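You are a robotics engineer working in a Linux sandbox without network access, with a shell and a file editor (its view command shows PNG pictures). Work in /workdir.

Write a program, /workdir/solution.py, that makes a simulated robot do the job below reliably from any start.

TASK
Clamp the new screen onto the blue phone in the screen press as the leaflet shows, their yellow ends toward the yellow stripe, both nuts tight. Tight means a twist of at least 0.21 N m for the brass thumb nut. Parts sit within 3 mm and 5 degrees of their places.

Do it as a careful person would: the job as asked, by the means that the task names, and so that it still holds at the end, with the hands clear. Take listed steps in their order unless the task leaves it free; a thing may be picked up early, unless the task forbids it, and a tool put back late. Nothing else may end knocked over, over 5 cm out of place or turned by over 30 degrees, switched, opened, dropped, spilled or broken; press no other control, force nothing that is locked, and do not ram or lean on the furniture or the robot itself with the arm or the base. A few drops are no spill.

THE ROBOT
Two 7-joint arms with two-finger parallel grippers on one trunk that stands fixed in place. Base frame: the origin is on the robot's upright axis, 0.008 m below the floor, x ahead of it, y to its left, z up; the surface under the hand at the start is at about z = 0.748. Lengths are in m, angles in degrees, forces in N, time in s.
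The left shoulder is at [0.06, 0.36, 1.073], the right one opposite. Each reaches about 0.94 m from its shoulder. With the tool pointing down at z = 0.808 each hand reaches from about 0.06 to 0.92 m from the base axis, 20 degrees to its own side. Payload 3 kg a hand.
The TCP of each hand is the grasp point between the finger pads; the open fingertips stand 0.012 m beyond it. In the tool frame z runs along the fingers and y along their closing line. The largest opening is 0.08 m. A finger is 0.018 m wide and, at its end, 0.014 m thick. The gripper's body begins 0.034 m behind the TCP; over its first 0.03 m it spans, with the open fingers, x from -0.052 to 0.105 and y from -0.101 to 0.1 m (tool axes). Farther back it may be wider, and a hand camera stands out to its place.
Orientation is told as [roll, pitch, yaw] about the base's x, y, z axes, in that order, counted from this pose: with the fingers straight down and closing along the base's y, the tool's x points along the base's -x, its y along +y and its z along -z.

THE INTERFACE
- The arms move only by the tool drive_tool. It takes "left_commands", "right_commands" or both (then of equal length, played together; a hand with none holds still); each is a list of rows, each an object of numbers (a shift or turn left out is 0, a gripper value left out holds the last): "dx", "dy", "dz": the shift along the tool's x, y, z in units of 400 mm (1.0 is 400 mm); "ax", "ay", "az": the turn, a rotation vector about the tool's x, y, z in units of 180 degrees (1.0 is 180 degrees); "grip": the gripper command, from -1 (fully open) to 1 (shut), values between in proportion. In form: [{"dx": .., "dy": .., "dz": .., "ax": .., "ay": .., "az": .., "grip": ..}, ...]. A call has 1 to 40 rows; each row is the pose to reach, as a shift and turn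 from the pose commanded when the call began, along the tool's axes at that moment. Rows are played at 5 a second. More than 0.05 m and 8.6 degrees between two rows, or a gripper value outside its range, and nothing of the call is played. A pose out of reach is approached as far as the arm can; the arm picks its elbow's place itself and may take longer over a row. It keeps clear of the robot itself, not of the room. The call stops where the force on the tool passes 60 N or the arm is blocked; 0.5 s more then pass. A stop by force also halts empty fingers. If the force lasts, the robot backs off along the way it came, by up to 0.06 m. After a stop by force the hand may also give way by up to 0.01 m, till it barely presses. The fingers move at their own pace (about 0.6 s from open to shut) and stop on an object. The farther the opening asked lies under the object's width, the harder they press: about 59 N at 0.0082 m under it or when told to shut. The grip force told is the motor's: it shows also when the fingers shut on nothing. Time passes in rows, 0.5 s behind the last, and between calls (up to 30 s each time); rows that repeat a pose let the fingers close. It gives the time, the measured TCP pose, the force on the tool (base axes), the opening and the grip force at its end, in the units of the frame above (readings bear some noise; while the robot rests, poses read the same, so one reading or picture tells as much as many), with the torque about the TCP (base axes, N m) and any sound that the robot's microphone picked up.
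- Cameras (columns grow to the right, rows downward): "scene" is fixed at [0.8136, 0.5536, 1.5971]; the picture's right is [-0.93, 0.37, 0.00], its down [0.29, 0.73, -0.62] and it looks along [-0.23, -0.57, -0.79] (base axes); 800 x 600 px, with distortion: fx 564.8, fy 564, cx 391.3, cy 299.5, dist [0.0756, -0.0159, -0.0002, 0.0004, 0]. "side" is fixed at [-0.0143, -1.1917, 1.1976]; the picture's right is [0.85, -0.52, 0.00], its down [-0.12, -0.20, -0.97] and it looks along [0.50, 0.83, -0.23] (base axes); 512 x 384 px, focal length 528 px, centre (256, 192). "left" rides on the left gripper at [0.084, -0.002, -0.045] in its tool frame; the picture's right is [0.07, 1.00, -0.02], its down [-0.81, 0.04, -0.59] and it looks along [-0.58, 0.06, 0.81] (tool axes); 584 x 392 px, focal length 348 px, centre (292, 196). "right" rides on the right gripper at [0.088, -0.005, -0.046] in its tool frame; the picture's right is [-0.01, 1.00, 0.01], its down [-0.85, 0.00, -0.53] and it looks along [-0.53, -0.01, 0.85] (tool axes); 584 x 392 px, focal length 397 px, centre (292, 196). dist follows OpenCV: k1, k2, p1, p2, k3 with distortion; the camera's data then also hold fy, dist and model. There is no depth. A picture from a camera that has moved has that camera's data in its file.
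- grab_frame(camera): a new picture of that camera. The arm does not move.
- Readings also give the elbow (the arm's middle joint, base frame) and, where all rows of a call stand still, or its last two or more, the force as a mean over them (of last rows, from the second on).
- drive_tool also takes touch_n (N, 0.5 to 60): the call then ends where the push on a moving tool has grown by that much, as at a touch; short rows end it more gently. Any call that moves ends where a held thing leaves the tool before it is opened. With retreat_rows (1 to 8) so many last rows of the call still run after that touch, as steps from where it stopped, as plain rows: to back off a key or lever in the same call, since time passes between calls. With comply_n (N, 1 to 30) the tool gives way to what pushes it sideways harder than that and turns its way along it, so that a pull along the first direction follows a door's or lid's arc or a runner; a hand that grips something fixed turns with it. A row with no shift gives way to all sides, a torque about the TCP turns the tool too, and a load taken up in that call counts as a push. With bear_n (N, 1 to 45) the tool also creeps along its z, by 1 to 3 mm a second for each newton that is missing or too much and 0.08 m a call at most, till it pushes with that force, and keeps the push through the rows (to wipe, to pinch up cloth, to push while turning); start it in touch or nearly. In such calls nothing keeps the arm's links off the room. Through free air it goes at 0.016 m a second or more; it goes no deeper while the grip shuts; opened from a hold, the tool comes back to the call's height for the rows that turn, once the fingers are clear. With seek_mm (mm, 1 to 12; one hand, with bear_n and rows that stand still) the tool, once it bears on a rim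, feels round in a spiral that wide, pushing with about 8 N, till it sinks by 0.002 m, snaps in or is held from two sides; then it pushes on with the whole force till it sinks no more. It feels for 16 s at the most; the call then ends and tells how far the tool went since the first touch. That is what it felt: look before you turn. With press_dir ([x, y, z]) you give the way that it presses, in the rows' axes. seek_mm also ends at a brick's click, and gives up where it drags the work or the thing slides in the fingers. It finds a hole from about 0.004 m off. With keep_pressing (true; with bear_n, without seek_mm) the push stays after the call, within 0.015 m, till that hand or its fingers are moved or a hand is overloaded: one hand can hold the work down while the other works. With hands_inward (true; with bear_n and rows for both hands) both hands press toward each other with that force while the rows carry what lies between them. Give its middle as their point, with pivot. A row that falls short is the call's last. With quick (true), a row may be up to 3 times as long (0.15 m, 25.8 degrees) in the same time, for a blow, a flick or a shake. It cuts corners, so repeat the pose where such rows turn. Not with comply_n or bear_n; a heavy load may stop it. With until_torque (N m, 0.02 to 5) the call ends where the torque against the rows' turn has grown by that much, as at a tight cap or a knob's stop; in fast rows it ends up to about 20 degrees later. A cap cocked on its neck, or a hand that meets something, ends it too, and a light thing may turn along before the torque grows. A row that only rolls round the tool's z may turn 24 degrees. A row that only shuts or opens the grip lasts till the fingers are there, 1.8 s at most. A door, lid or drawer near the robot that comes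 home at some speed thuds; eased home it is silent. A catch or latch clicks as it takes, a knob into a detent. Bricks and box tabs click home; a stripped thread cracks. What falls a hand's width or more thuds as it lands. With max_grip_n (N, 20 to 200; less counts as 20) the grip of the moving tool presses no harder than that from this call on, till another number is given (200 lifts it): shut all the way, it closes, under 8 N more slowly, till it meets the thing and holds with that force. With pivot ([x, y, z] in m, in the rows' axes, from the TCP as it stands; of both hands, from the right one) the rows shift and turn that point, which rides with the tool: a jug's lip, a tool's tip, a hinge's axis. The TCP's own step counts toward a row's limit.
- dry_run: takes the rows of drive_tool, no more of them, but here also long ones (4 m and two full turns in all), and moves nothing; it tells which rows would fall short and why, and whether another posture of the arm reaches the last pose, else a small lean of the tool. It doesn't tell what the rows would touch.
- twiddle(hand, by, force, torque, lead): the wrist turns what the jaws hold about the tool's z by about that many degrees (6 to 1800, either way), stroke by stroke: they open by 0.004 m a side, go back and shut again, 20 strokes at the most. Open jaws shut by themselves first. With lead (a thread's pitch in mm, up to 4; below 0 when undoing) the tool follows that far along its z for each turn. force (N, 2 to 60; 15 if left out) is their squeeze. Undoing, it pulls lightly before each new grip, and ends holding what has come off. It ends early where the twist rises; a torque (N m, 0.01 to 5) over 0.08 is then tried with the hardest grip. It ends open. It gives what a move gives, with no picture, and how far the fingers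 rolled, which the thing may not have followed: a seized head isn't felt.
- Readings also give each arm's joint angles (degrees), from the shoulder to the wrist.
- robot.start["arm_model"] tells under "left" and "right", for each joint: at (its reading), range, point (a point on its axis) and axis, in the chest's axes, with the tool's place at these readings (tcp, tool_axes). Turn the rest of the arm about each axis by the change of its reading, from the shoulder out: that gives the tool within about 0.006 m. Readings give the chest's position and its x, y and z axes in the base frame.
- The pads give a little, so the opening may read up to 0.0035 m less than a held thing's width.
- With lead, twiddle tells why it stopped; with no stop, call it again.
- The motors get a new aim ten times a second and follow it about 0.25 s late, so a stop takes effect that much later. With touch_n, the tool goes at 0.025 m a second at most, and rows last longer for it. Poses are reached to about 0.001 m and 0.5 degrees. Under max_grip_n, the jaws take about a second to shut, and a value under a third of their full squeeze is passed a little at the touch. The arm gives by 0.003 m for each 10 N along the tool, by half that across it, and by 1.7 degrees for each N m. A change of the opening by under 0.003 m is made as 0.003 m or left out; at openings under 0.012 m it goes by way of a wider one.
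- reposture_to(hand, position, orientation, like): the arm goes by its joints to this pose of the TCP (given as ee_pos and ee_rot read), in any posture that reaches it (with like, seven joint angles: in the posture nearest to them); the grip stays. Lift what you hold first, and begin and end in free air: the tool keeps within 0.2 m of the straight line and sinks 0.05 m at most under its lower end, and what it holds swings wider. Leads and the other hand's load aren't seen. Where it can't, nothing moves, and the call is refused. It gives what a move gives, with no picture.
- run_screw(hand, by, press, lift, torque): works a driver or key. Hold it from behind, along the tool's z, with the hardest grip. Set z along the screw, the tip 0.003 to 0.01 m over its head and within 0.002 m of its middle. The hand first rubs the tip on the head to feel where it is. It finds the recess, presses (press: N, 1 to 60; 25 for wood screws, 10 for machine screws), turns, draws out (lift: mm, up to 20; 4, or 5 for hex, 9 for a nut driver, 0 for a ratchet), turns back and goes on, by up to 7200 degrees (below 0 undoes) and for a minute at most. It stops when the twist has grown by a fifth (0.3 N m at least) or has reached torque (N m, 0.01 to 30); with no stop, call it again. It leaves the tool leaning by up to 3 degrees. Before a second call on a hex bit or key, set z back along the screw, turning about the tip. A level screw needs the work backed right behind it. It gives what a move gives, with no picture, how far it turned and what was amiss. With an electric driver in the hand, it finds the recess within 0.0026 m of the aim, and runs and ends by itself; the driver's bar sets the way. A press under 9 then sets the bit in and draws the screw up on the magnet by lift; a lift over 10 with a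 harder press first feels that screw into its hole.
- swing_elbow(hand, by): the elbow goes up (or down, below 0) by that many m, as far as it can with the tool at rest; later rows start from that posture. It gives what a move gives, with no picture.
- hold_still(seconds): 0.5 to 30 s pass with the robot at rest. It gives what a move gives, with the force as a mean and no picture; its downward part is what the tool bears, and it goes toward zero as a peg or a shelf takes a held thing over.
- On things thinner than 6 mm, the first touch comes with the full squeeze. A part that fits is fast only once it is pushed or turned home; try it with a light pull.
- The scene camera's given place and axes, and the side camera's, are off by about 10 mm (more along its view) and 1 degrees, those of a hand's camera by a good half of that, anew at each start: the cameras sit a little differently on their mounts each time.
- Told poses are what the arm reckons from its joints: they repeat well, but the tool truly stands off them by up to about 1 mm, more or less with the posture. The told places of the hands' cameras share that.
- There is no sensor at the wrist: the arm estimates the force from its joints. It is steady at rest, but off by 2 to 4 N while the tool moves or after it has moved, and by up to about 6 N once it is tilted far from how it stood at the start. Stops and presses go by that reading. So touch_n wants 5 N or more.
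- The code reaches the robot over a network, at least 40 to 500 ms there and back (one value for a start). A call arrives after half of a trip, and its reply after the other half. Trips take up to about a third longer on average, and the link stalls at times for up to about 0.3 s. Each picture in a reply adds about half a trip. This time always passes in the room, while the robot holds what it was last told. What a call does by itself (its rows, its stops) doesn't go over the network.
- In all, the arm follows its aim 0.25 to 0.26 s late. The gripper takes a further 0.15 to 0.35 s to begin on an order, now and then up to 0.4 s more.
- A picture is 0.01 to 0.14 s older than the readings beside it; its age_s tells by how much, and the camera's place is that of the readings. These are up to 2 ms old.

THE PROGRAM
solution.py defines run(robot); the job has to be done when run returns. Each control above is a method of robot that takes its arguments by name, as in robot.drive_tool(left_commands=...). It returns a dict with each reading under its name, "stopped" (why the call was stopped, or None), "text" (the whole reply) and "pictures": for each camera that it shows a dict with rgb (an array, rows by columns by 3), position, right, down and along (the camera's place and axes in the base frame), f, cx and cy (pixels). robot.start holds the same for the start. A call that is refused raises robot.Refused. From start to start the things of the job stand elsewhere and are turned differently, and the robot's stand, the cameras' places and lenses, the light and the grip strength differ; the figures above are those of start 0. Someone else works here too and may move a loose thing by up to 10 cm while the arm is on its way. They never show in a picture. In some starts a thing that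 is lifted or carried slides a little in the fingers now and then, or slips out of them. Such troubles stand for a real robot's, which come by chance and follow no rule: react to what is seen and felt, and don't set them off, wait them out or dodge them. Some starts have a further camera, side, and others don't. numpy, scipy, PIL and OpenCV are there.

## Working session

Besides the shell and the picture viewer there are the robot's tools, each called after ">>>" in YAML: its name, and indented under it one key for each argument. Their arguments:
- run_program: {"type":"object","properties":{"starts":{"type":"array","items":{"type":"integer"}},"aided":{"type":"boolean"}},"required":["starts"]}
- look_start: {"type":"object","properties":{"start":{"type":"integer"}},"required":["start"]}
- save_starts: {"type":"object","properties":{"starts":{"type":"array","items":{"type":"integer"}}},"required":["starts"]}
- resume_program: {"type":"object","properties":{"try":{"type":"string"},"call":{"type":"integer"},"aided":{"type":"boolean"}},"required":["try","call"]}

Start 0 reads:
t: 0.0
left_ee_pos: [0.5683, 0.214, 1.0723]
left_ee_rot: [0.0, 0.0, 0.0]
left_wrist_force: [0.0, 0.0, 0.0]
left_moment: [0.0, 0.0, 0.0]
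left_opening: 0.08
left_grip_force: 0.0
left_joint angles: [11.2, -3.2, 4.7, 122.1, 0.3, 61.1, 15.8]
left_elbow: [0.1221, 0.3409, 1.393]
right_ee_pos: [0.6267, -0.2569, 1.1159]
right_ee_rot: [0.1, -0.1, -0.1]
right_wrist_force: [0.0, 0.0, 0.0]
right_moment: [0.0, 0.0, 0.0]
right_opening: 0.08
right_grip_force: 0.0
right_joint angles: [5.7, 3.2, 4.7, 107.9, -0.2, 68.8, 10.6]
right_elbow: [0.1581, -0.3429, 1.384]
chest position: [0.0001, -0.0001, 1.0729]
chest axes: [[1.0, -0.0003, 0.0], [0.0003, 1.0, 0.0], [0.0, 0.0, 1.0]]
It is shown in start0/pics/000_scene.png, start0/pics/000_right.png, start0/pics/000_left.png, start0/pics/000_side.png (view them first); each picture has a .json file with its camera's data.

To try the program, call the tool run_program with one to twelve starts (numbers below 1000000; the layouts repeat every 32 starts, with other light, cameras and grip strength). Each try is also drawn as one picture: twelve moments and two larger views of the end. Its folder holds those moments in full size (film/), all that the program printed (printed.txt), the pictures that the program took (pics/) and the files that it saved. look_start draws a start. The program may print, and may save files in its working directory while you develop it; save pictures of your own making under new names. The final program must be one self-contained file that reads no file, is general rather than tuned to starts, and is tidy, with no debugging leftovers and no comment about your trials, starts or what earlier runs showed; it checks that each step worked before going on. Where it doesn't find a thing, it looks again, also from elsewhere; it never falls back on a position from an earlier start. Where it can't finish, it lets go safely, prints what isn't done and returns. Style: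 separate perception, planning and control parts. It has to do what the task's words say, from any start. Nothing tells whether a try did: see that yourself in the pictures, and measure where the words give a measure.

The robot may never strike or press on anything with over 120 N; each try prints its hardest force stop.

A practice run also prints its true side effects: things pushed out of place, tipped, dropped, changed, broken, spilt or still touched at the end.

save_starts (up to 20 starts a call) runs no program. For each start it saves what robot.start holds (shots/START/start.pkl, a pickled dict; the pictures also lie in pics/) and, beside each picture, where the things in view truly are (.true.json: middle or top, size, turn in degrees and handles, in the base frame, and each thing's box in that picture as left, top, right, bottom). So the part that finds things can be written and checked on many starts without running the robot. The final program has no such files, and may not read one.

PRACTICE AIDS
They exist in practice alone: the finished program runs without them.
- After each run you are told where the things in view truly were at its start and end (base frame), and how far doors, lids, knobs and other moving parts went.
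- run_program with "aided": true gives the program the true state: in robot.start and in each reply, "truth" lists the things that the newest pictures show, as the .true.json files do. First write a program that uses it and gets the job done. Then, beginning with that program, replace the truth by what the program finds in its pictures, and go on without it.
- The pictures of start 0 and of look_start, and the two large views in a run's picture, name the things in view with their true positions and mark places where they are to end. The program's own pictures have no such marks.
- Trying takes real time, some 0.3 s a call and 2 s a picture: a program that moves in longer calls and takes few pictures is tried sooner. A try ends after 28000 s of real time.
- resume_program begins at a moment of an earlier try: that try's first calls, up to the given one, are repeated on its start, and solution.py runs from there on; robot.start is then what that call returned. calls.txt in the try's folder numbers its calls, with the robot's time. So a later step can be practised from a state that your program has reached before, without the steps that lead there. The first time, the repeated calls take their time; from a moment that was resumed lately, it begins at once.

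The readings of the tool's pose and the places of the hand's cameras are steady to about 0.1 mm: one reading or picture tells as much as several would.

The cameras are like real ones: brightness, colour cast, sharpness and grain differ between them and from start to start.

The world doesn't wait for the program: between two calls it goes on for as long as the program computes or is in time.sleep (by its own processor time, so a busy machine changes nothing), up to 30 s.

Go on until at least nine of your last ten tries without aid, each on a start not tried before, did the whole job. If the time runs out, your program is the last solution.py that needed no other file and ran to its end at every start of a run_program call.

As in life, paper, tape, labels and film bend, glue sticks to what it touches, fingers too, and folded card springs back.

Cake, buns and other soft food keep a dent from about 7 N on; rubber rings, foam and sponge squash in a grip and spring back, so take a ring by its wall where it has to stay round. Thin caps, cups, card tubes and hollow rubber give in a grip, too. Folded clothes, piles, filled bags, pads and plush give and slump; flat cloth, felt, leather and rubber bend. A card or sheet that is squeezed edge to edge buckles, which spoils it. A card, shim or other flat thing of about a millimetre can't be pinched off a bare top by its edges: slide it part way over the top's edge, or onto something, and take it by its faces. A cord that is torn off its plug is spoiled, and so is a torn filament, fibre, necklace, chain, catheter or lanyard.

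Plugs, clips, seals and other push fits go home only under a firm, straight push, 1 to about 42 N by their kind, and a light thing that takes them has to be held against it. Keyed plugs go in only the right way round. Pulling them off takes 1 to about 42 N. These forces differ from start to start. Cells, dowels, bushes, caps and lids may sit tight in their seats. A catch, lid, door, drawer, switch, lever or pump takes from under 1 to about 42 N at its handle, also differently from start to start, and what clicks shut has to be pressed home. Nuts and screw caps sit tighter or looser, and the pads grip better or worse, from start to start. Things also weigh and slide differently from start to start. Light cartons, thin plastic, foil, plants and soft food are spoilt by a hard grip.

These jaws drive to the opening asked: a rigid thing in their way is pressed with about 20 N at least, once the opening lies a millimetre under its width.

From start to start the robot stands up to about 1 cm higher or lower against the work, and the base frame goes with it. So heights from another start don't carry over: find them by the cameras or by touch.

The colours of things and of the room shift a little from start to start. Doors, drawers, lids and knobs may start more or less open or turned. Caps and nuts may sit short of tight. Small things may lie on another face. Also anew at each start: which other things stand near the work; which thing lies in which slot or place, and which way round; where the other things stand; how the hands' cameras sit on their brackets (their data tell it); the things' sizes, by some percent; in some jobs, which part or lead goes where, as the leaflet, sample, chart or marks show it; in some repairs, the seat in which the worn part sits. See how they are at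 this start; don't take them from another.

```bash
cd /workdir; ls -laR . | head -50; cat start0/pics/*.json; nproc; python3 -c "import cv2, scipy, numpy; print(cv2.__version__, scipy.__version__, numpy.__version__)"
```

```text
.:
total 16
drwxr-xr-x  4 agent agent 4096 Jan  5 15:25 .
drwxr-xr-x 22 root  root  4096 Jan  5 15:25 ..
drwxr-xr-x  2 agent agent 4096 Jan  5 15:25 pics
drwxr-xr-x  3 agent agent 4096 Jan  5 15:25 start0

./pics:
total 8
drwxr-xr-x 2 agent agent 4096 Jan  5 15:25 .
drwxr-xr-x 4 agent agent 4096 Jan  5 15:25 ..

./start0:
total 12
drwxr-xr-x 3 agent agent 4096 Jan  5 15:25 .
drwxr-xr-x 4 agent agent 4096 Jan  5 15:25 ..
drwxr-xr-x 2 agent agent 4096 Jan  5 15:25 pics

./start0/pics:
total 1560
drwxr-xr-x 2 agent agent   4096 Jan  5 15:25 .
drwxr-xr-x 3 agent agent   4096 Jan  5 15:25 ..
-rw-r--r-- 1 agent agent    197 Jan  1  1970 000_left.json
-rw-r--r-- 1 agent agent 345786 Jan  1  1970 000_left.png
-rw-r--r-- 1 agent agent    201 Jan  1  1970 000_right.json
-rw-r--r-- 1 agent agent 357923 Jan  1  1970 000_right.png
-rw-r--r-- 1 agent agent    277 Jan  1  1970 000_scene.json
-rw-r--r-- 1 agent agent 572006 Jan  1  1970 000_scene.png
-rw-r--r-- 1 agent agent    198 Jan  1  1970 000_side.json
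-rw-r--r-- 1 agent agent 289199 Jan  1  1970 000_side.png
{"position": [0.4845, 0.2104, 1.1176], "right": [-0.0685, 0.9974, 0.0225], "down": [0.8102, 0.0424, 0.5846], "along": [0.5821, 0.0583, -0.811], "f": 347.6, "cx": 292.0, "cy": 196.0, "age_s": 0.079}{"position": [0.5394, -0.2624, 1.1627], "right": [0.0089, 0.9999, -0.0078], "down": [0.8476, -0.0033, 0.5306], "along": [0.5305, -0.0114, -0.8476], "f": 396.6, "cx": 292.0, "cy": 196.0, "age_s": 0.094}{"position": [0.8136, 0.5536, 1.5971], "right": [-0.9309, 0.3653, 0.0], "down": [0.2876, 0.7329, -0.6165], "along": [-0.2252, -0.5739, -0.7873], "f": 564.8, "cx": 391.3, "cy": 299.5, "fy": 564.0, "dist": [0.0756, -0.0159, -0.0002, 0.0004, 0], "model": "radial", "age_s": 0.092}{"position": [-0.0143, -1.1917, 1.1976], "right": [0.8546, -0.5192, 0.0], "down": [-0.121, -0.1991, -0.9725], "along": [0.5049, 0.8311, -0.233], "f": 527.5, "cx": 256.0, "cy": 192.0, "age_s": 0.088}2
4.12.0 1.16.1 2.3.5
```

View /workdir/start0/pics/000_scene.png

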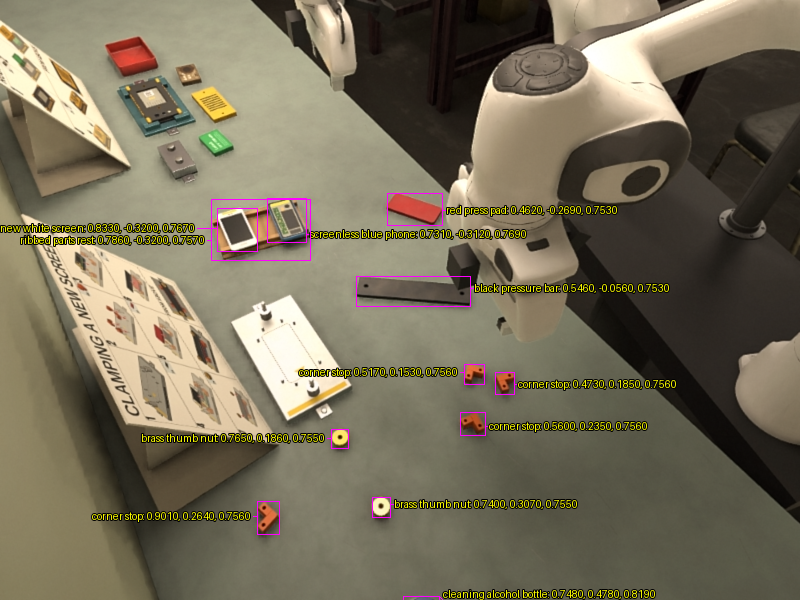

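View /workdir/start0/pics/000_right.png

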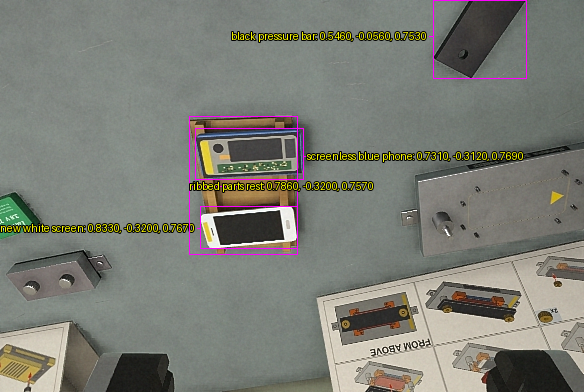

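View /workdir/start0/pics/000_left.png

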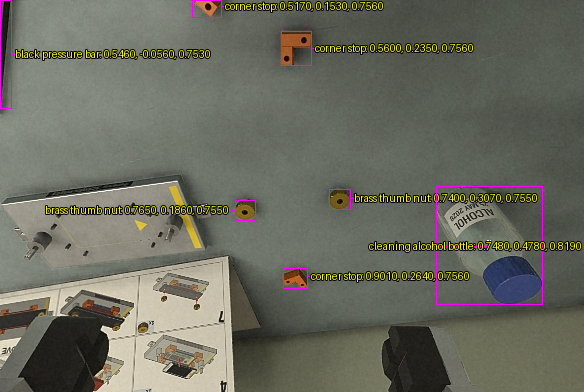

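View /workdir/start0/pics/000_side.png

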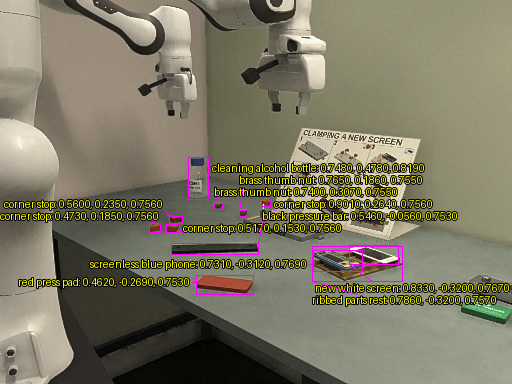

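>>> save_starts:
  starts: [0,1,2,3,4,5,6,7,8,9,10,11,12,13,14,15,16,17,18,19]

```text
shots/0: start.pkl, pics/000_scene.true.json, pics/000_right.true.json, pics/000_left.true.json, pics/000_side.true.json
shots/1: start.pkl, pics/000_scene.true.json, pics/000_right.true.json, pics/000_left.true.json, pics/000_side.true.json
shots/2: start.pkl, pics/000_scene.true.json, pics/000_right.true.json, pics/000_left.true.json, pics/000_side.true.json
shots/3: start.pkl, pics/000_scene.true.json, pics/000_right.true.json, pics/000_left.true.json, pics/000_side.true.json
shots/4: start.pkl, pics/000_scene.true.json, pics/000_right.true.json, pics/000_left.true.json, pics/000_side.true.json
shots/5: start.pkl, pics/000_scene.true.json, pics/000_right.true.json, pics/000_left.true.json, pics/000_side.true.json
shots/6: start.pkl, pics/000_scene.true.json, pics/000_right.true.json, pics/000_left.true.json, pics/000_side.true.json
shots/7: start.pkl, pics/000_scene.true.json, pics/000_right.true.json, pics/000_left.true.json, pics/000_side.true.json
shots/8: start.pkl, pics/000_scene.true.json, pics/000_right.true.json, pics/000_left.true.json, pics/000_side.true.json
shots/9: start.pkl, pics/000_scene.true.json, pics/000_right.true.json, pics/000_left.true.json, pics/000_side.true.json
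shots/10: start.pkl, pics/000_scene.true.json, pics/000_right.true.json, pics/000_left.true.json, pics/000_side.true.json
shots/11: start.pkl, pics/000_scene.true.json, pics/000_right.true.json, pics/000_left.true.json, pics/000_side.true.json
shots/12: start.pkl, pics/000_scene.true.json, pics/000_right.true.json, pics/000_left.true.json, pics/000_side.true.json
shots/13: start.pkl, pics/000_scene.true.json, pics/000_right.true.json, pics/000_left.true.json, pics/000_side.true.json
shots/14: start.pkl, pics/000_scene.true.json, pics/000_right.true.json, pics/000_left.true.json, pics/000_side.true.json
shots/15: start.pkl, pics/000_scene.true.json, pics/000_right.true.json, pics/000_left.true.json, pics/000_side.true.json
shots/16: start.pkl, pics/000_scene.true.json, pics/000_right.true.json, pics/000_left.true.json, pics/000_side.true.json
shots/17: start.pkl, pics/000_scene.true.json, pics/000_right.true.json, pics/000_left.true.json, pics/000_side.true.json
shots/18: start.pkl, pics/000_scene.true.json, pics/000_right.true.json, pics/000_left.true.json, pics/000_side.true.json
shots/19: start.pkl, pics/000_scene.true.json, pics/000_right.true.json, pics/000_left.true.json, pics/000_side.true.json
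```

```bash
cd /workdir; ls -R shots | head -30; cat shots/0/pics/*scene*.true.json
```

```text
shots:
0
1
10
11
12
13
14
15
16
17
18
19
2
3
4
5
6
7
8
9

shots/0:
pics
start.pkl

shots/0/pics:
000_left.json
000_left.png
000_left.true.json
{"time_s": 0.0, "things": [{"name": "corner stop", "centre": [0.901, 0.264, 0.756], "size": [0.029, 0.029, 0.015], "yaw": 121.0, "tilt": 0, "foot_top_z": [0.749, 0.763], "box": [257, 501, 279, 534]}, {"name": "corner stop", "centre": [0.517, 0.153, 0.756], "size": [0.029, 0.029, 0.015], "yaw": -127.0, "tilt": 0, "foot_top_z": [0.749, 0.763], "box": [464, 364, 484, 384]}, {"name": "corner stop", "centre": [0.473, 0.185, 0.756], "size": [0.029, 0.029, 0.015], "yaw": -94.0, "tilt": 0, "foot_top_z": [0.749, 0.763], "box": [495, 372, 514, 394]}, {"name": "corner stop", "centre": [0.56, 0.235, 0.756], "size": [0.029, 0.029, 0.015], "yaw": -176.0, "tilt": 0, "foot_top_z": [0.749, 0.763], "box": [460, 412, 485, 435]}, {"name": "screenless blue phone", "centre": [0.731, -0.312, 0.769], "size": [0.115, 0.054, 0.007], "yaw": 93.0, "tilt": 0, "foot_top_z": [0.766, 0.773], "box": [267, 198, 306, 242]}, {"name": "new white screen", "centre": [0.833, -0.32, 0.767], "size": [0.115, 0.054, 0.003], "yaw": 96.0, "tilt": 0, "foot_top_z": [0.766, 0.769], "box": [217, 208, 257, 251]}, {"name": "red press pad", "centre": [0.462, -0.269, 0.753], "size": [0.113, 0.052, 0.009], "yaw": 134.0, "tilt": 0, "foot_top_z": [0.748, 0.758], "box": [387, 193, 442, 225]}, {"name": "black pressure bar", "centre": [0.546, -0.056, 0.753], "size": [0.215, 0.044, 0.009], "yaw": -25.0, "tilt": 0, "foot_top_z": [0.748, 0.758], "box": [356, 276, 470, 306]}, {"name": "brass thumb nut", "centre": [0.74, 0.307, 0.755], "size": [0.026, 0.026, 0.014], "yaw": 94.0, "tilt": 0, "foot_top_z":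 [0.748, 0.762], "box": [372, 497, 390, 517]}, {"name": "brass thumb nut", "centre": [0.765, 0.186, 0.755], "size": [0.026, 0.026, 0.014], "yaw": 20.0, "tilt": 0, "foot_top_z": [0.748, 0.762], "box": [331, 429, 348, 448]}, {"name": "ribbed parts rest", "centre": [0.786, -0.32, 0.757], "size": [0.113, 0.179, 0.017], "yaw": -88.0, "tilt": 0, "foot_top_z": [0.748, 0.766], "box": [211, 199, 310, 260]}, {"name": "cleaning alcohol bottle", "centre": [0.748, 0.478, 0.819], "size": [0.07, 0.07, 0.142], "yaw": -53.0, "tilt": 0, "foot_top_z": [0.748, 0.89], "box": [403, 596, 439, 603]}]}
```

>>> save_starts:
  starts: [20,21,22,23,24,25,26,27,28,29,30,31]

```text
shots/20: start.pkl, pics/000_scene.true.json, pics/000_right.true.json, pics/000_left.true.json, pics/000_side.true.json
shots/21: start.pkl, pics/000_scene.true.json, pics/000_right.true.json, pics/000_left.true.json, pics/000_side.true.json
shots/22: start.pkl, pics/000_scene.true.json, pics/000_right.true.json, pics/000_left.true.json, pics/000_side.true.json
shots/23: start.pkl, pics/000_scene.true.json, pics/000_right.true.json, pics/000_left.true.json, pics/000_side.true.json
shots/24: start.pkl, pics/000_scene.true.json, pics/000_right.true.json, pics/000_left.true.json, pics/000_side.true.json
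shots/25: start.pkl, pics/000_scene.true.json, pics/000_right.true.json, pics/000_left.true.json, pics/000_side.true.json
shots/26: start.pkl, pics/000_scene.true.json, pics/000_right.true.json, pics/000_left.true.json, pics/000_side.true.json
shots/27: start.pkl, pics/000_scene.true.json, pics/000_right.true.json, pics/000_left.true.json, pics/000_side.true.json
shots/28: start.pkl, pics/000_scene.true.json, pics/000_right.true.json, pics/000_left.true.json, pics/000_side.true.json
shots/29: start.pkl, pics/000_scene.true.json, pics/000_right.true.json, pics/000_left.true.json, pics/000_side.true.json
shots/30: start.pkl, pics/000_scene.true.json, pics/000_right.true.json, pics/000_left.true.json, pics/000_side.true.json
shots/31: start.pkl, pics/000_scene.true.json, pics/000_right.true.json, pics/000_left.true.json, pics/000_side.true.json
```

```bash
cd /workdir; mkdir -p tmp; cat > tmp/m.py <<'E'
import pickle, json, numpy as np, cv2
d=pickle.load(open('shots/0/start.pkl','rb'))
for k,v in d.items():
    if k!='pictures': print(k, v)
for k,v in d['pictures'].items(): print(k, {a:(b if a!='rgb' else b.shape) for a,b in v.items()})
for g in range(3):
    ims=[cv2.imread(f'shots/{i}/pics/000_scene.png') for i in range(g*6,g*6+6)]
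    ims=[cv2.resize(i,(667,500)) for i in ims]
    cv2.imwrite(f'tmp/mont{g}.png',np.vstack([np.hstack(ims[:3]),np.hstack(ims[3:])]))
E
python3 tmp/m.py
```

```text
stopped None
text t: 0.0
left_ee_pos: [0.5683, 0.214, 1.0723]
left_ee_rot: [0.0, 0.0, 0.0]
left_wrist_force: [0.0, 0.0, 0.0]
left_moment: [0.0, 0.0, 0.0]
left_opening: 0.08
left_grip_force: 0.0
left_joint angles: [11.2, -3.2, 4.7, 122.1, 0.3, 61.1, 15.8]
left_elbow: [0.1221, 0.3409, 1.393]
right_ee_pos: [0.6267, -0.2569, 1.1159]
right_ee_rot: [0.1, -0.1, -0.1]
right_wrist_force: [0.0, 0.0, 0.0]
right_moment: [0.0, 0.0, 0.0]
right_opening: 0.08
right_grip_force: 0.0
right_joint angles: [5.7, 3.2, 4.7, 107.9, -0.2, 68.8, 10.6]
right_elbow: [0.1581, -0.3429, 1.384]
chest position: [0.0001, -0.0001, 1.0729]
chest axes: [[1.0, -0.0003, 0.0], [0.0003, 1.0, 0.0], [0.0, 0.0, 1.0]]
t 0.0
left_ee_pos [0.5683, 0.214, 1.0723]
left_ee_rot [0.0, 0.0, 0.0]
left_wrist_force [0.0, 0.0, 0.0]
left_moment [0.0, 0.0, 0.0]
left_opening 0.08
left_grip_force 0.0
left_joint angles [11.2, -3.2, 4.7, 122.1, 0.3, 61.1, 15.8]
left_elbow [0.1221, 0.3409, 1.393]
right_ee_pos [0.6267, -0.2569, 1.1159]
right_ee_rot [0.1, -0.1, -0.1]
right_wrist_force [0.0, 0.0, 0.0]
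right_moment [0.0, 0.0, 0.0]
right_opening 0.08
right_grip_force 0.0
right_joint angles [5.7, 3.2, 4.7, 107.9, -0.2, 68.8, 10.6]
right_elbow [0.1581, -0.3429, 1.384]
chest position [0.0001, -0.0001, 1.0729]
chest axes [[1.0, -0.0003, 0.0], [0.0003, 1.0, 0.0], [0.0, 0.0, 1.0]]
arm_model {'left': {'at': [11.22, -3.15, 4.72, 122.1, 0.28, 61.1, 15.79], 'range': [[-164.0, 164.0], [-99.0, 99.0], [-164.0, 164.0], [6.0, 174.0], [-164.0, 164.0], [-33.0, 179.0], [-209.0, 119.0]], 'point': [[0.06, 0.36, 0.0], [0.06, 0.36, 0.0], [0.0429, 0.3634, 0.3155], [0.1222, 0.3407, 0.32], [0.4838, 0.238, 0.2063], [0.4838, 0.238, 0.2063], [0.5684, 0.2141, 0.0992]], 'axis': [[0.0, 0.0, -1.0], [0.1946, 0.9809, 0.0], [0.054, -0.0107, -0.9985], [0.2746, 0.9616, 0.0045], [-0.842, 0.2381, 0.4841], [0.2723, 0.9622, 0.0003], [0.0009, -0.0006, 1.0]], 'slides': [False, False, False, False, False, False, False], 'tcp': [0.5683, 0.2142, -0.0008], 'tool_axes': [[-1.0, 0.0001, 0.0009], [0.0001, 1.0, 0.0006], [-0.0009, 0.0006, -1.0]]}, 'right': {'at': [5.68, 3.17, 4.75, 107.91, -0.23, 68.8, 10.55], 'range': [[-164.0, 164.0], [-99.0, 99.0], [-164.0, 164.0], [6.0, 174.0], [-164.0, 164.0], [-33.0, 179.0], [-209.0, 119.0]], 'point': [[0.06, -0.36, 0.0], [0.06, -0.36, 0.0], [0.0774, -0.3583, 0.3155], [0.1584, -0.3433, 0.311], [0.5399, -0.2729, 0.2499], [0.5399, -0.2729, 0.2499], [0.6267, -0.2567, 0.1431]], 'axis': [[0.0, 0.0, 1.0], [-0.099, 0.9951, 0.0], [0.055, 0.0055, 0.9985], [-0.1809, 0.9835, 0.0046], [0.9175, 0.1704, -0.3595], [-0.1823, 0.9832, 0.0008], [0.002, 0.0012, -1.0]], 'slides': [False, False, False, False, False, False, False], 'tcp': [0.6269, -0.2566, 0.0431], 'tool_axes': [[-1.0, 0.0008, -0.002], [0.0008, 1.0, 0.0012], [0.002, 0.0012, -1.0]]}}
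scene {'position': array([0.8136, 0.5536, 1.5971]), 'right': array([-0.9309,  0.3653,  0.    ]), 'down': array([ 0.2876,  0.7329, -0.6165]), 'along': array([-0.2252, -0.5739, -0.7873]), 'f': 564.8, 'cx': 391.3, 'cy': 299.5, 'fy': 564.0, 'dist': array([ 0.0756, -0.0159, -0.0002,  0.0004,  0.    ]), 'model': 'radial', 'age_s': 0.092, 'rgb': (600, 800, 3)}
right {'position': array([ 0.5394, -0.2624,  1.1627]), 'right': array([ 0.0089,  0.9999, -0.0078]), 'down': array([ 0.8476, -0.0033,  0.5306]), 'along': array([ 0.5305, -0.0114, -0.8476]), 'f': 396.6, 'cx': 292.0, 'cy': 196.0, 'age_s': 0.094, 'rgb': (392, 584, 3)}
left {'position': array([0.4845, 0.2104, 1.1176]), 'right': array([-0.0685,  0.9974,  0.0225]), 'down': array([0.8102, 0.0424, 0.5846]), 'along': array([ 0.5821,  0.0583, -0.811 ]), 'f': 347.6, 'cx': 292.0, 'cy': 196.0, 'age_s': 0.079, 'rgb': (392, 584, 3)}
side {'position': array([-0.0143, -1.1917,  1.1976]), 'right': array([ 0.8546, -0.5192,  0.    ]), 'down': array([-0.121 , -0.1991, -0.9725]), 'along': array([ 0.5049,  0.8311, -0.233 ]), 'f': 527.5, 'cx': 256.0, 'cy': 192.0, 'age_s': 0.088, 'rgb': (384, 512, 3)}
```

View /workdir/tmp/mont0.png

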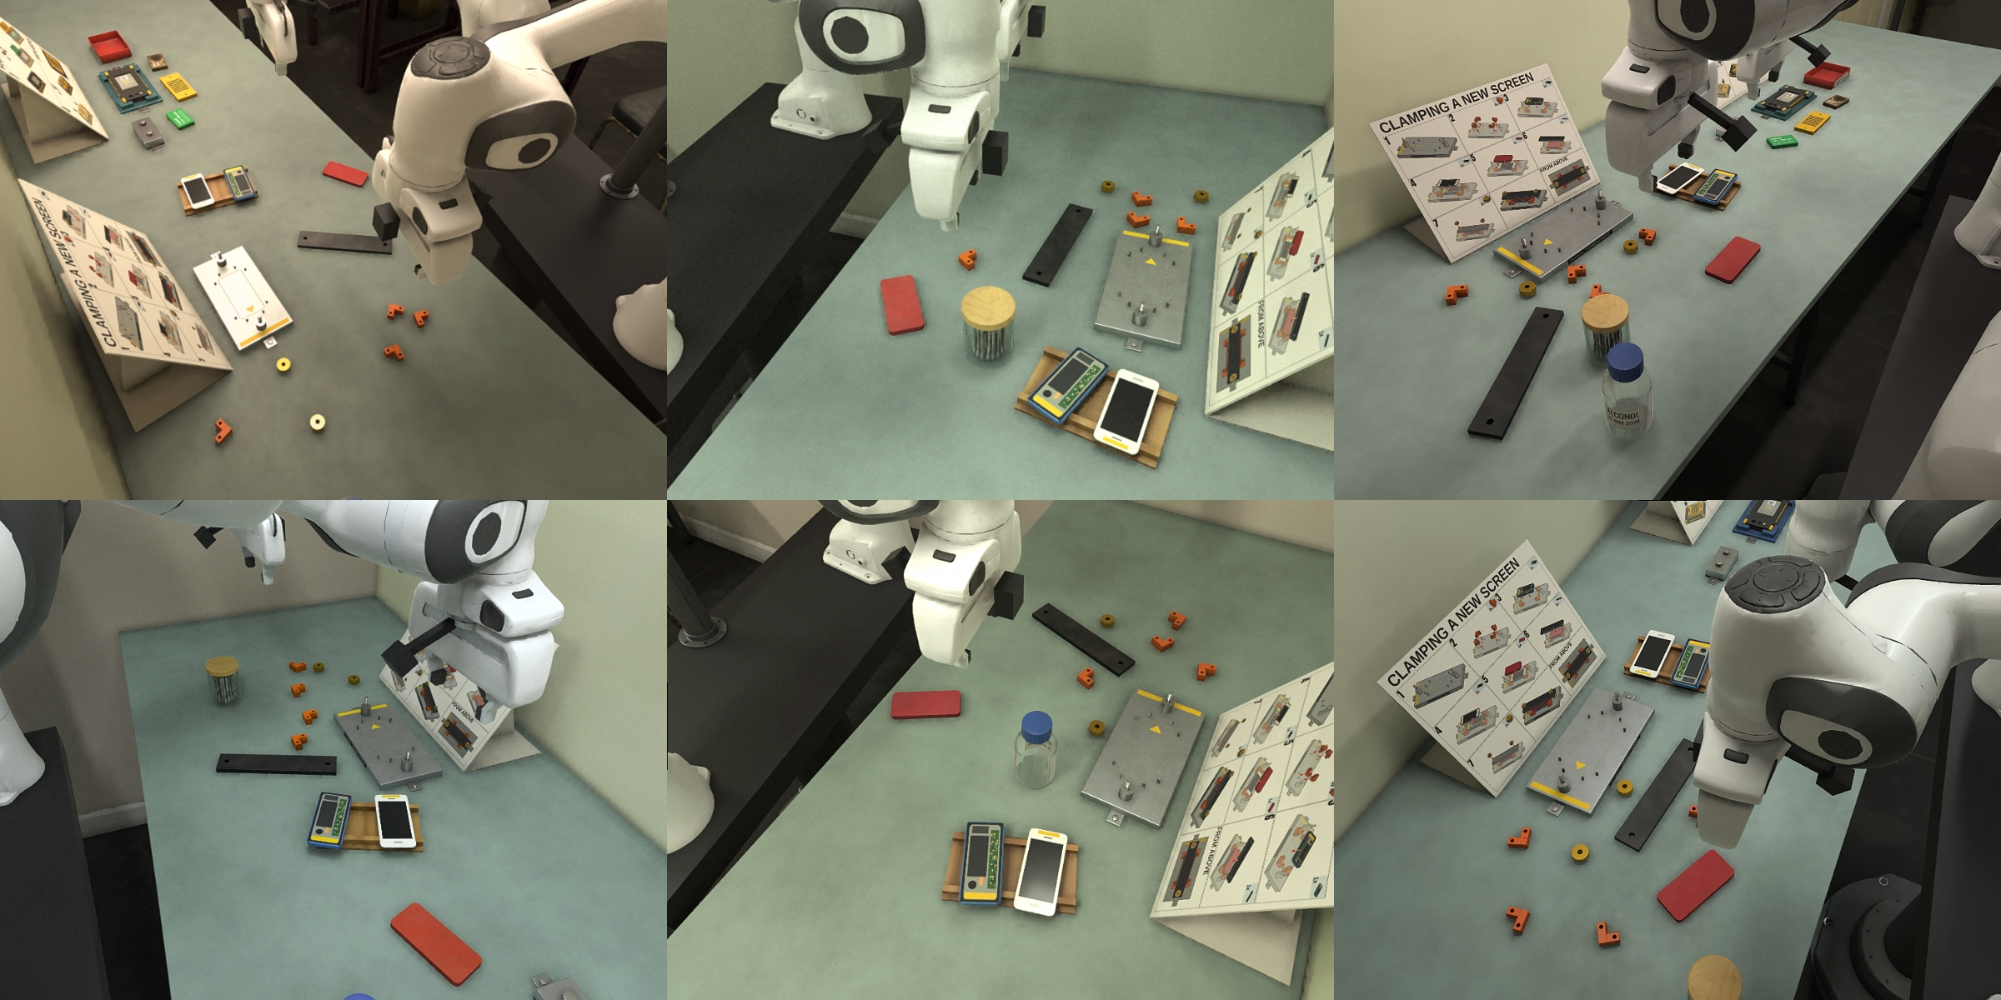

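```bash
cd /workdir; cat > tmp/t.py <<'E'
import pickle, json, numpy as np, glob, collections
al=collections.defaultdict(list)
for s in range(32):
    th={}
    for f in glob.glob(f'shots/{s}/pics/*.true.json'):
        for t in json.load(open(f))['things']:
            th[(t['name'],tuple(t.get('centre',t.get('top',[]))))]=t
    for t in th.values(): al[t['name']].append((s,t))
    d=pickle.load(open(f'shots/{s}/start.pkl','rb'))
    print(s,d['left_ee_pos'],d['left_ee_rot'],d['right_ee_pos'],d['right_ee_rot'],list(d['pictures']),d['pictures']['left']['f'],d['pictures']['right']['f'],d['pictures']['left']['rgb'].shape, len(th))
np.set_printoptions(precision=3,suppress=True,linewidth=200)
for n,l in al.items():
    c=np.array([t['centre'] for s,t in l]); z=np.array([t['size'] for s,t in l])
    print(n,len(l),'c',c.min(0),c.max(0),'size',z.min(0),z.max(0),'tilt',set(t['tilt'] for s,t in l), set(k for s,t in l for k in t))
    if len(l)<=32: print('   yaw',[int(t['yaw']) for s,t in l])
E
python3 tmp/t.py
```

```text
0 [0.5683, 0.214, 1.0723] [0.0, 0.0, 0.0] [0.6267, -0.2569, 1.1159] [0.1, -0.1, -0.1] ['scene', 'right', 'left', 'side'] 347.6 396.6 (392, 584, 3) 12
1 [0.4974, 0.1493, 1.0119] [-0.1, 0.0, -0.2] [0.5171, -0.2288, 1.0071] [0.0, 0.0, 0.0] ['scene', 'right', 'left', 'side'] 334.9 368.7 (392, 584, 3) 12
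2 [0.4823, 0.2221, 1.0925] [0.0, 0.0, 0.0] [0.5296, -0.2142, 1.0308] [0.0, 0.0, 0.0] ['scene', 'right', 'left', 'side'] 375.1 401.7 (392, 584, 3) 15
3 [0.5998, 0.3374, 1.07] [0.0, 0.0, 0.0] [0.6552, -0.2105, 1.0874] [0.0, 0.0, -0.1] ['scene', 'right', 'left', 'side'] 327.6 367.3 (392, 584, 3) 16
4 [0.5561, 0.4086, 1.0841] [0.0, 0.0, 0.0] [0.5124, -0.1103, 1.0832] [0.0, 0.0, 0.0] ['scene', 'right', 'left', 'side'] 399.5 382.6 (392, 584, 3) 12
5 [0.4861, 0.2572, 1.0949] [0.0, 0.0, -0.1] [0.4799, -0.0719, 1.0478] [0.0, 0.0, 0.0] ['scene', 'right', 'left', 'side'] 336.3 390.4 (392, 584, 3) 13
6 [0.5331, 0.1546, 1.0843] [0.0, 0.0, 0.0] [0.5673, -0.3675, 1.0345] [0.0, 0.0, 0.0] ['scene', 'right', 'left', 'side'] 335.8 353.7 (392, 584, 3) 13
7 [0.4893, 0.1628, 1.1033] [0.0, 0.0, 0.0] [0.512, -0.3215, 1.0504] [0.1, 0.1, 0.0] ['scene', 'right', 'left', 'side'] 355.7 378.6 (392, 584, 3) 13
8 [0.4634, 0.234, 1.0858] [0.0, 0.0, -0.1] [0.5768, -0.1852, 1.1027] [0.0, 0.0, 0.0] ['scene', 'right', 'left', 'side'] 356.3 345.2 (392, 584, 3) 11
9 [0.5815, 0.2057, 1.063] [0.0, 0.0, 0.0] [0.5799, -0.2575, 1.0747] [0.0, 0.0, 0.0] ['scene', 'right', 'left', 'side'] 399.6 330.4 (392, 584, 3) 12
10 [0.5509, 0.1359, 1.1026] [0.0, 0.0, 0.0] [0.4812, -0.3343, 1.0656] [0.0, 0.0, 0.1] ['scene', 'right', 'left', 'side'] 385.2 333.2 (392, 584, 3) 12
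11 [0.6446, 0.1854, 1.0339] [0.0, 0.0, 0.0] [0.552, -0.2275, 1.0452] [0.0, 0.0, 0.0] ['scene', 'right', 'left', 'side'] 330.4 371.7 (392, 584, 3) 13
12 [0.465, 0.2855, 1.039] [0.0, -0.1, 0.0] [0.5282, -0.1934, 1.0522] [0.0, 0.0, 0.0] ['scene', 'right', 'left', 'side'] 338.1 354.8 (392, 584, 3) 12
13 [0.5751, 0.2898, 1.0643] [0.0, 0.1, 0.0] [0.5025, -0.2135, 1.1017] [0.0, 0.0, 0.0] ['scene', 'right', 'left', 'side'] 407.4 330.8 (392, 584, 3) 11
14 [0.5021, 0.1428, 1.0866] [0.0, 0.0, 0.0] [0.4935, -0.3135, 1.0016] [-0.2, -0.1, 0.2] ['scene', 'right', 'left', 'side'] 408.4 343.1 (392, 584, 3) 13
15 [0.4908, 0.3085, 0.9956] [0.0, 0.0, 0.0] [0.5366, -0.1122, 1.0697] [0.0, 0.0, 0.0] ['scene', 'right', 'left', 'side'] 365.3 331.0 (392, 584, 3) 11
16 [0.4585, 0.2561, 1.0049] [0.0, 0.0, 0.0] [0.6256, -0.2568, 1.0887] [0.0, -0.1, 0.0] ['scene', 'right', 'left', 'side'] 352.8 361.9 (392, 584, 3) 11
17 [0.4927, 0.3536, 1.0026] [0.1, -0.1, -0.1] [0.5819, -0.1075, 1.0605] [0.0, 0.0, 0.0] ['scene', 'right', 'left', 'side'] 343.3 366.5 (392, 584, 3) 13
18 [0.6575, 0.1706, 1.0357] [0.0, 0.0, 0.0] [0.6008, -0.3351, 1.0611] [0.0, 0.0, 0.0] ['scene', 'right', 'left', 'side'] 378.9 374.5 (392, 584, 3) 15
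19 [0.6118, 0.3312, 1.0726] [0.0, 0.0, 0.0] [0.5254, -0.1628, 1.0561] [0.0, 0.0, 0.0] ['scene', 'right', 'left', 'side'] 326.5 389.8 (392, 584, 3) 12
20 [0.5301, 0.2805, 1.0277] [0.0, 0.0, 0.1] [0.5896, -0.1862, 1.1147] [0.0, 0.0, 0.0] ['scene', 'right', 'left', 'side'] 351.8 373.2 (392, 584, 3) 11
21 [0.6336, 0.1919, 1.1012] [0.0, 0.0, 0.0] [0.5256, -0.3525, 1.0502] [0.0, -0.1, 0.0] ['scene', 'right', 'left', 'side'] 353.4 389.9 (392, 584, 3) 12
22 [0.5368, 0.1614, 1.0581] [0.0, 0.1, 0.1] [0.4762, -0.2135, 1.0371] [0.0, 0.0, 0.2] ['scene', 'right', 'left', 'side'] 401.5 404.1 (392, 584, 3) 10
23 [0.619, 0.2188, 1.0598] [0.0, 0.0, 0.0] [0.6448, -0.2457, 1.0874] [0.0, 0.0, 0.0] ['scene', 'right', 'left', 'side'] 325.9 375.6 (392, 584, 3) 12
24 [0.5036, 0.2652, 1.0546] [0.2, 0.0, 0.1] [0.5869, -0.2025, 1.0505] [0.0, 0.0, 0.0] ['scene', 'right', 'left', 'side'] 338.9 390.1 (392, 584, 3) 12
25 [0.4585, 0.2472, 1.0052] [0.0, 0.0, 0.0] [0.5401, -0.2224, 1.0765] [0.0, 0.0, 0.0] ['scene', 'right', 'left', 'side'] 372.6 392.1 (392, 584, 3) 12
26 [0.5836, 0.1748, 1.0268] [0.0, 0.0, 0.0] [0.5719, -0.2913, 1.0433] [0.0, 0.0, -0.2] ['scene', 'right', 'left', 'side'] 353.5 393.9 (392, 584, 3) 16
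27 [0.5604, 0.2076, 1.1021] [0.0, 0.0, 0.0] [0.5449, -0.2598, 1.0709] [0.0, 0.0, 0.0] ['scene', 'right', 'left', 'side'] 406.7 391.3 (392, 584, 3) 13
28 [0.5145, 0.2071, 0.9961] [0.0, 0.0, 0.0] [0.6405, -0.2013, 1.0732] [0.0, 0.0, 0.0] ['scene', 'right', 'left', 'side'] 361.1 382.1 (392, 584, 3) 12
29 [0.5498, 0.3959, 1.0428] [0.1, 0.0, 0.0] [0.5625, -0.1771, 1.0444] [0.0, 0.0, 0.0] ['scene', 'right', 'left', 'side'] 342.9 399.1 (392, 584, 3) 13
30 [0.5065, 0.2698, 1.0238] [0.0, 0.0, 0.0] [0.6612, -0.216, 1.0451] [0.1, 0.1, 0.1] ['scene', 'right', 'left', 'side'] 323.6 326.7 (392, 584, 3) 14
31 [0.6277, 0.2987, 1.0838] [0.0, 0.0, 0.0] [0.6284, -0.2635, 1.0736] [0.0, 0.0, 0.0] ['scene', 'right', 'left', 'side'] 346.0 375.9 (392, 584, 3) 13
corner stop 128 c [ 0.472 -0.155  0.739] [0.936 0.538 0.756] size [0.029 0.029 0.015] [0.034 0.034 0.017] tilt {0} {'size', 'name', 'box', 'centre', 'yaw', 'tilt', 'foot_top_z'}
screenless blue phone 32 c [ 0.488 -0.397  0.752] [ 0.815 -0.047  0.771] size [0.115 0.054 0.007] [0.134 0.063 0.009] tilt {0, 1} {'size', 'name', 'box', 'centre', 'yaw', 'tilt', 'foot_top_z'}
   yaw [93, 62, 94, 53, 110, 92, 97, -159, 77, -123, -113, -35, 107, 105, 103, 69, 77, -105, 75, 96, 93, -63, 60, 88, 99, 88, 120, 68, 56, 90, 76, -43]
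new white screen 32 c [ 0.575 -0.466  0.749] [ 0.911 -0.095  0.768] size [0.115 0.054 0.003] [0.134 0.063 0.003] tilt {0} {'size', 'name', 'box', 'centre', 'yaw', 'tilt', 'foot_top_z'}
   yaw [96, 77, 84, -115, -81, -89, -80, -119, 87, 61, 65, -52, 98, 113, 108, -86, -83, 75, 87, 94, -76, -70, 77, 65, -92, 89, 116, 59, 74, 84, -101, -54]
red press pad 32 c [ 0.286 -0.536  0.736] [0.737 0.256 0.753] size [0.113 0.052 0.009] [0.132 0.061 0.011] tilt {0} {'size', 'name', 'box', 'centre', 'yaw', 'tilt', 'foot_top_z'}
   yaw [134, 118, -93, -75, -156, 60, 155, -81, -106, -19, 167, 124, -58, 118, -65, -57, 144, 144, -47, 23, -8, 103, -116, 75, 46, -6, 62, -85, -83, 140, 72, 39]
black pressure bar 32 c [ 0.451 -0.069  0.736] [0.741 0.485 0.753] size [0.215 0.044 0.009] [0.251 0.052 0.011] tilt {0} {'size', 'name', 'box', 'centre', 'yaw', 'tilt', 'foot_top_z'}
   yaw [-25, 77, 109, 152, -25, -101, -83, -105, 128, 165, -72, 92, 124, -111, -90, 78, 69, 30, 179, 130, 55, -62, 73, 56, -91, -64, -101, 65, -8, 109, 70, -51]
brass thumb nut 64 c [ 0.465 -0.193  0.738] [0.899 0.503 0.755] size [0.026 0.026 0.014] [0.03  0.03  0.016] tilt {0} {'size', 'name', 'box', 'centre', 'yaw', 'tilt', 'foot_top_z'}
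ribbed parts rest 29 c [ 0.531 -0.445  0.739] [ 0.835 -0.076  0.758] size [0.103 0.175 0.017] [0.117 0.204 0.019] tilt {0} {'size', 'name', 'box', 'centre', 'yaw', 'tilt', 'foot_top_z'}
   yaw [-88, -104, -86, -118, -75, -88, -81, -116, -103, -120, -107, -58, -77, -79, -95, -89, -105, -92, -105, -75, -87, -81, -83, -73, -117, -113, -94, -108, -56]
cleaning alcohol bottle 19 c [ 0.414 -0.627  0.802] [0.84  0.478 0.819] size [0.07  0.07  0.142] [0.07  0.07  0.142] tilt {0} {'size', 'name', 'box', 'centre', 'yaw', 'tilt', 'foot_top_z'}
   yaw [-53, -159, -117, -175, -11, 70, 129, -92, 27, 101, -170, 40, 122, 79, 51, 57, 61, 118, 36]
cotton bud pot 15 c [ 0.455 -0.483  0.778] [0.894 0.436 0.795] size [0.074 0.074 0.095] [0.074 0.074 0.095] tilt {0} {'size', 'name', 'box', 'centre', 'yaw', 'tilt', 'foot_top_z'}
   yaw [-41, 154, -87, -114, 12, 5, -65, -76, -87, -125, -54, 168, -122, 177, -149]
new green battery pack 6 c [ 0.522 -0.637  0.736] [ 0.789 -0.421  0.753] size [0.071 0.045 0.011] [0.079 0.05  0.012] tilt {0} {'size', 'name', 'centre', 'yaw', 'tilt', 'foot_top_z'}
   yaw [-135, -75, -118, -70, -51, -87]
steel thumb screw 8 c [ 0.65  -0.679  0.749] [ 0.723 -0.46   0.767] size [0.016 0.016 0.024] [0.018 0.018 0.026] tilt {0} {'size', 'name', 'centre', 'yaw', 'tilt', 'foot_top_z'}
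   yaw [-97, -96, -96, -91, -94, -97, -94, -94]
leaflet 5 c [ 0.902 -0.096  0.86 ] [0.983 0.026 0.889] size [0.393 0.18  0.248] [0.45  0.207 0.284] tilt {0} {'size', 'name', 'box', 'centre', 'yaw', 'tilt', 'foot_top_z'}
   yaw [-92, -96, -94, -101, -84]
```

View /workdir/tmp/mont1.png

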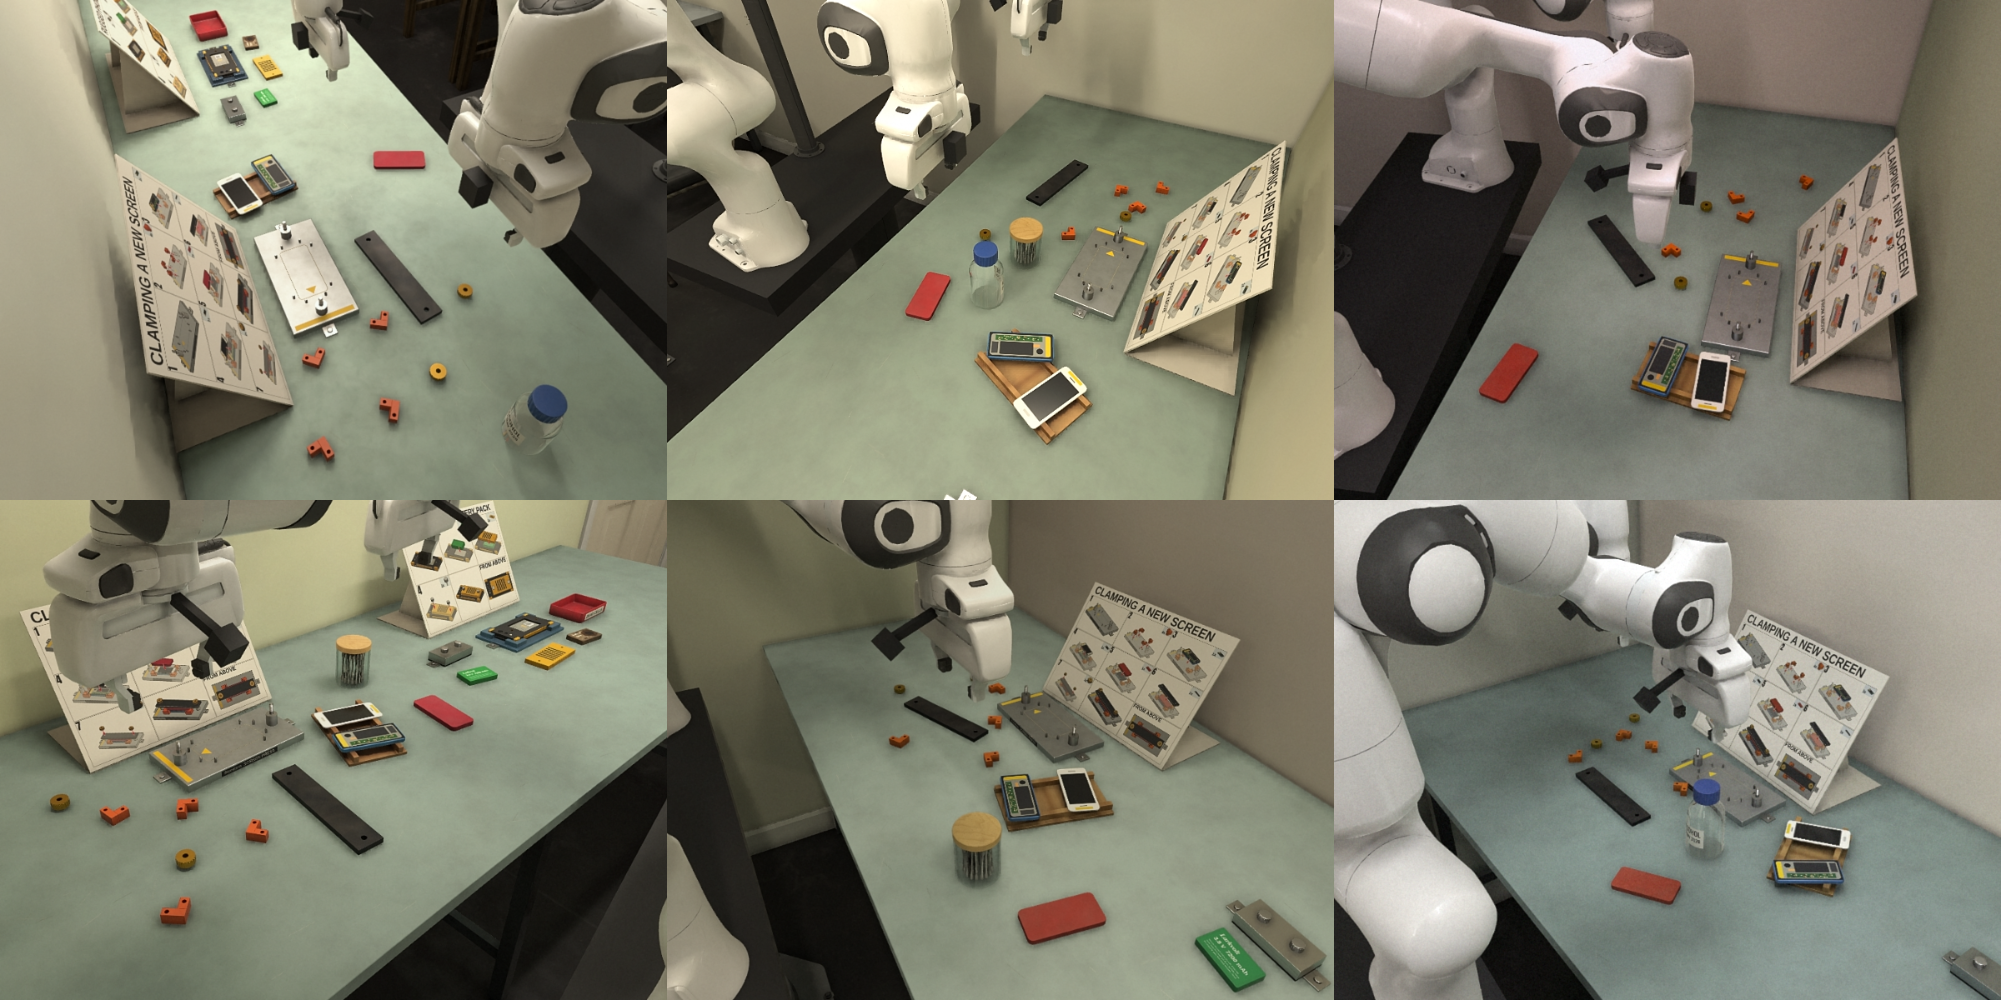

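```bash
cd /workdir; cat > tmp/base.py <<'E'
import numpy as np, cv2, pickle
from scipy.spatial.transform import Rotation as Rot
R0=np.diag([-1.,1,-1])
def rpy(r,p,y): return Rot.from_euler('xyz',[r,p,y],degrees=True).as_matrix()@R0
class B:
    def __init__(s,robot): s.r=robot; s.last=robot.start; s.n=0
    def pose(s,h): return np.array(s.last[h+'_ee_pos']), rpy(*s.last[h+'_ee_rot'])
    def go(s,h,p,R,grip=None,step=0.045,**kw):
        p0,Ra=s.pose(h); d=Ra.T@(np.array(p)-p0); rv=Rot.from_matrix(Ra.T@R).as_rotvec()
        n=int(max(1,np.ceil(np.linalg.norm(d)/step),np.ceil(np.degrees(np.linalg.norm(rv))/8)))
        rows=[]
        for i in range(1,n+1):
            a=i/n; row=dict(zip(('dx','dy','dz','ax','ay','az'),map(float,np.r_[d*a/0.4,rv*a/np.pi])))
            if grip is not None: row['grip']=grip
            rows.append(row)
        s.last=s.r.drive_tool(**{h+'_commands':rows},**kw); return s.last
    def pic(s,c):
        r=s.r.grab_frame(camera=c); return r['pictures'][c]
E
cat tmp/base.py > solution.py; cat >> solution.py <<'E'
def run(robot):
    b=B(robot)
    print(robot.start.get('truth'))
    print([m for m in dir(robot) if not m.startswith('_')])
    r=b.go('right',[0.5,-0.4,1.1],rpy(0,0,0)); print(r['text'], list(r), list(r['pictures']))
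    r=b.go('left',[0.74,0.03,1.05],rpy(0,-20,0)); print(r['text'])
    r=robot.grab_frame(camera='left'); print(r['text'],list(r))
    for y in (0.14,0.02,-0.1):
      for x,z in ((0.91,1.0),(0.87,0.93),(0.84,0.87)):
        r=b.go('left',[x-0.03,y,z+0.02],rpy(0,-10,0)); print(r['t'],r['left_ee_pos'],r['stopped']); b.pic('left')
      r=b.go('left',[0.8,y,1.0],rpy(0,-10,0))
E
```

```text
(no output)
```

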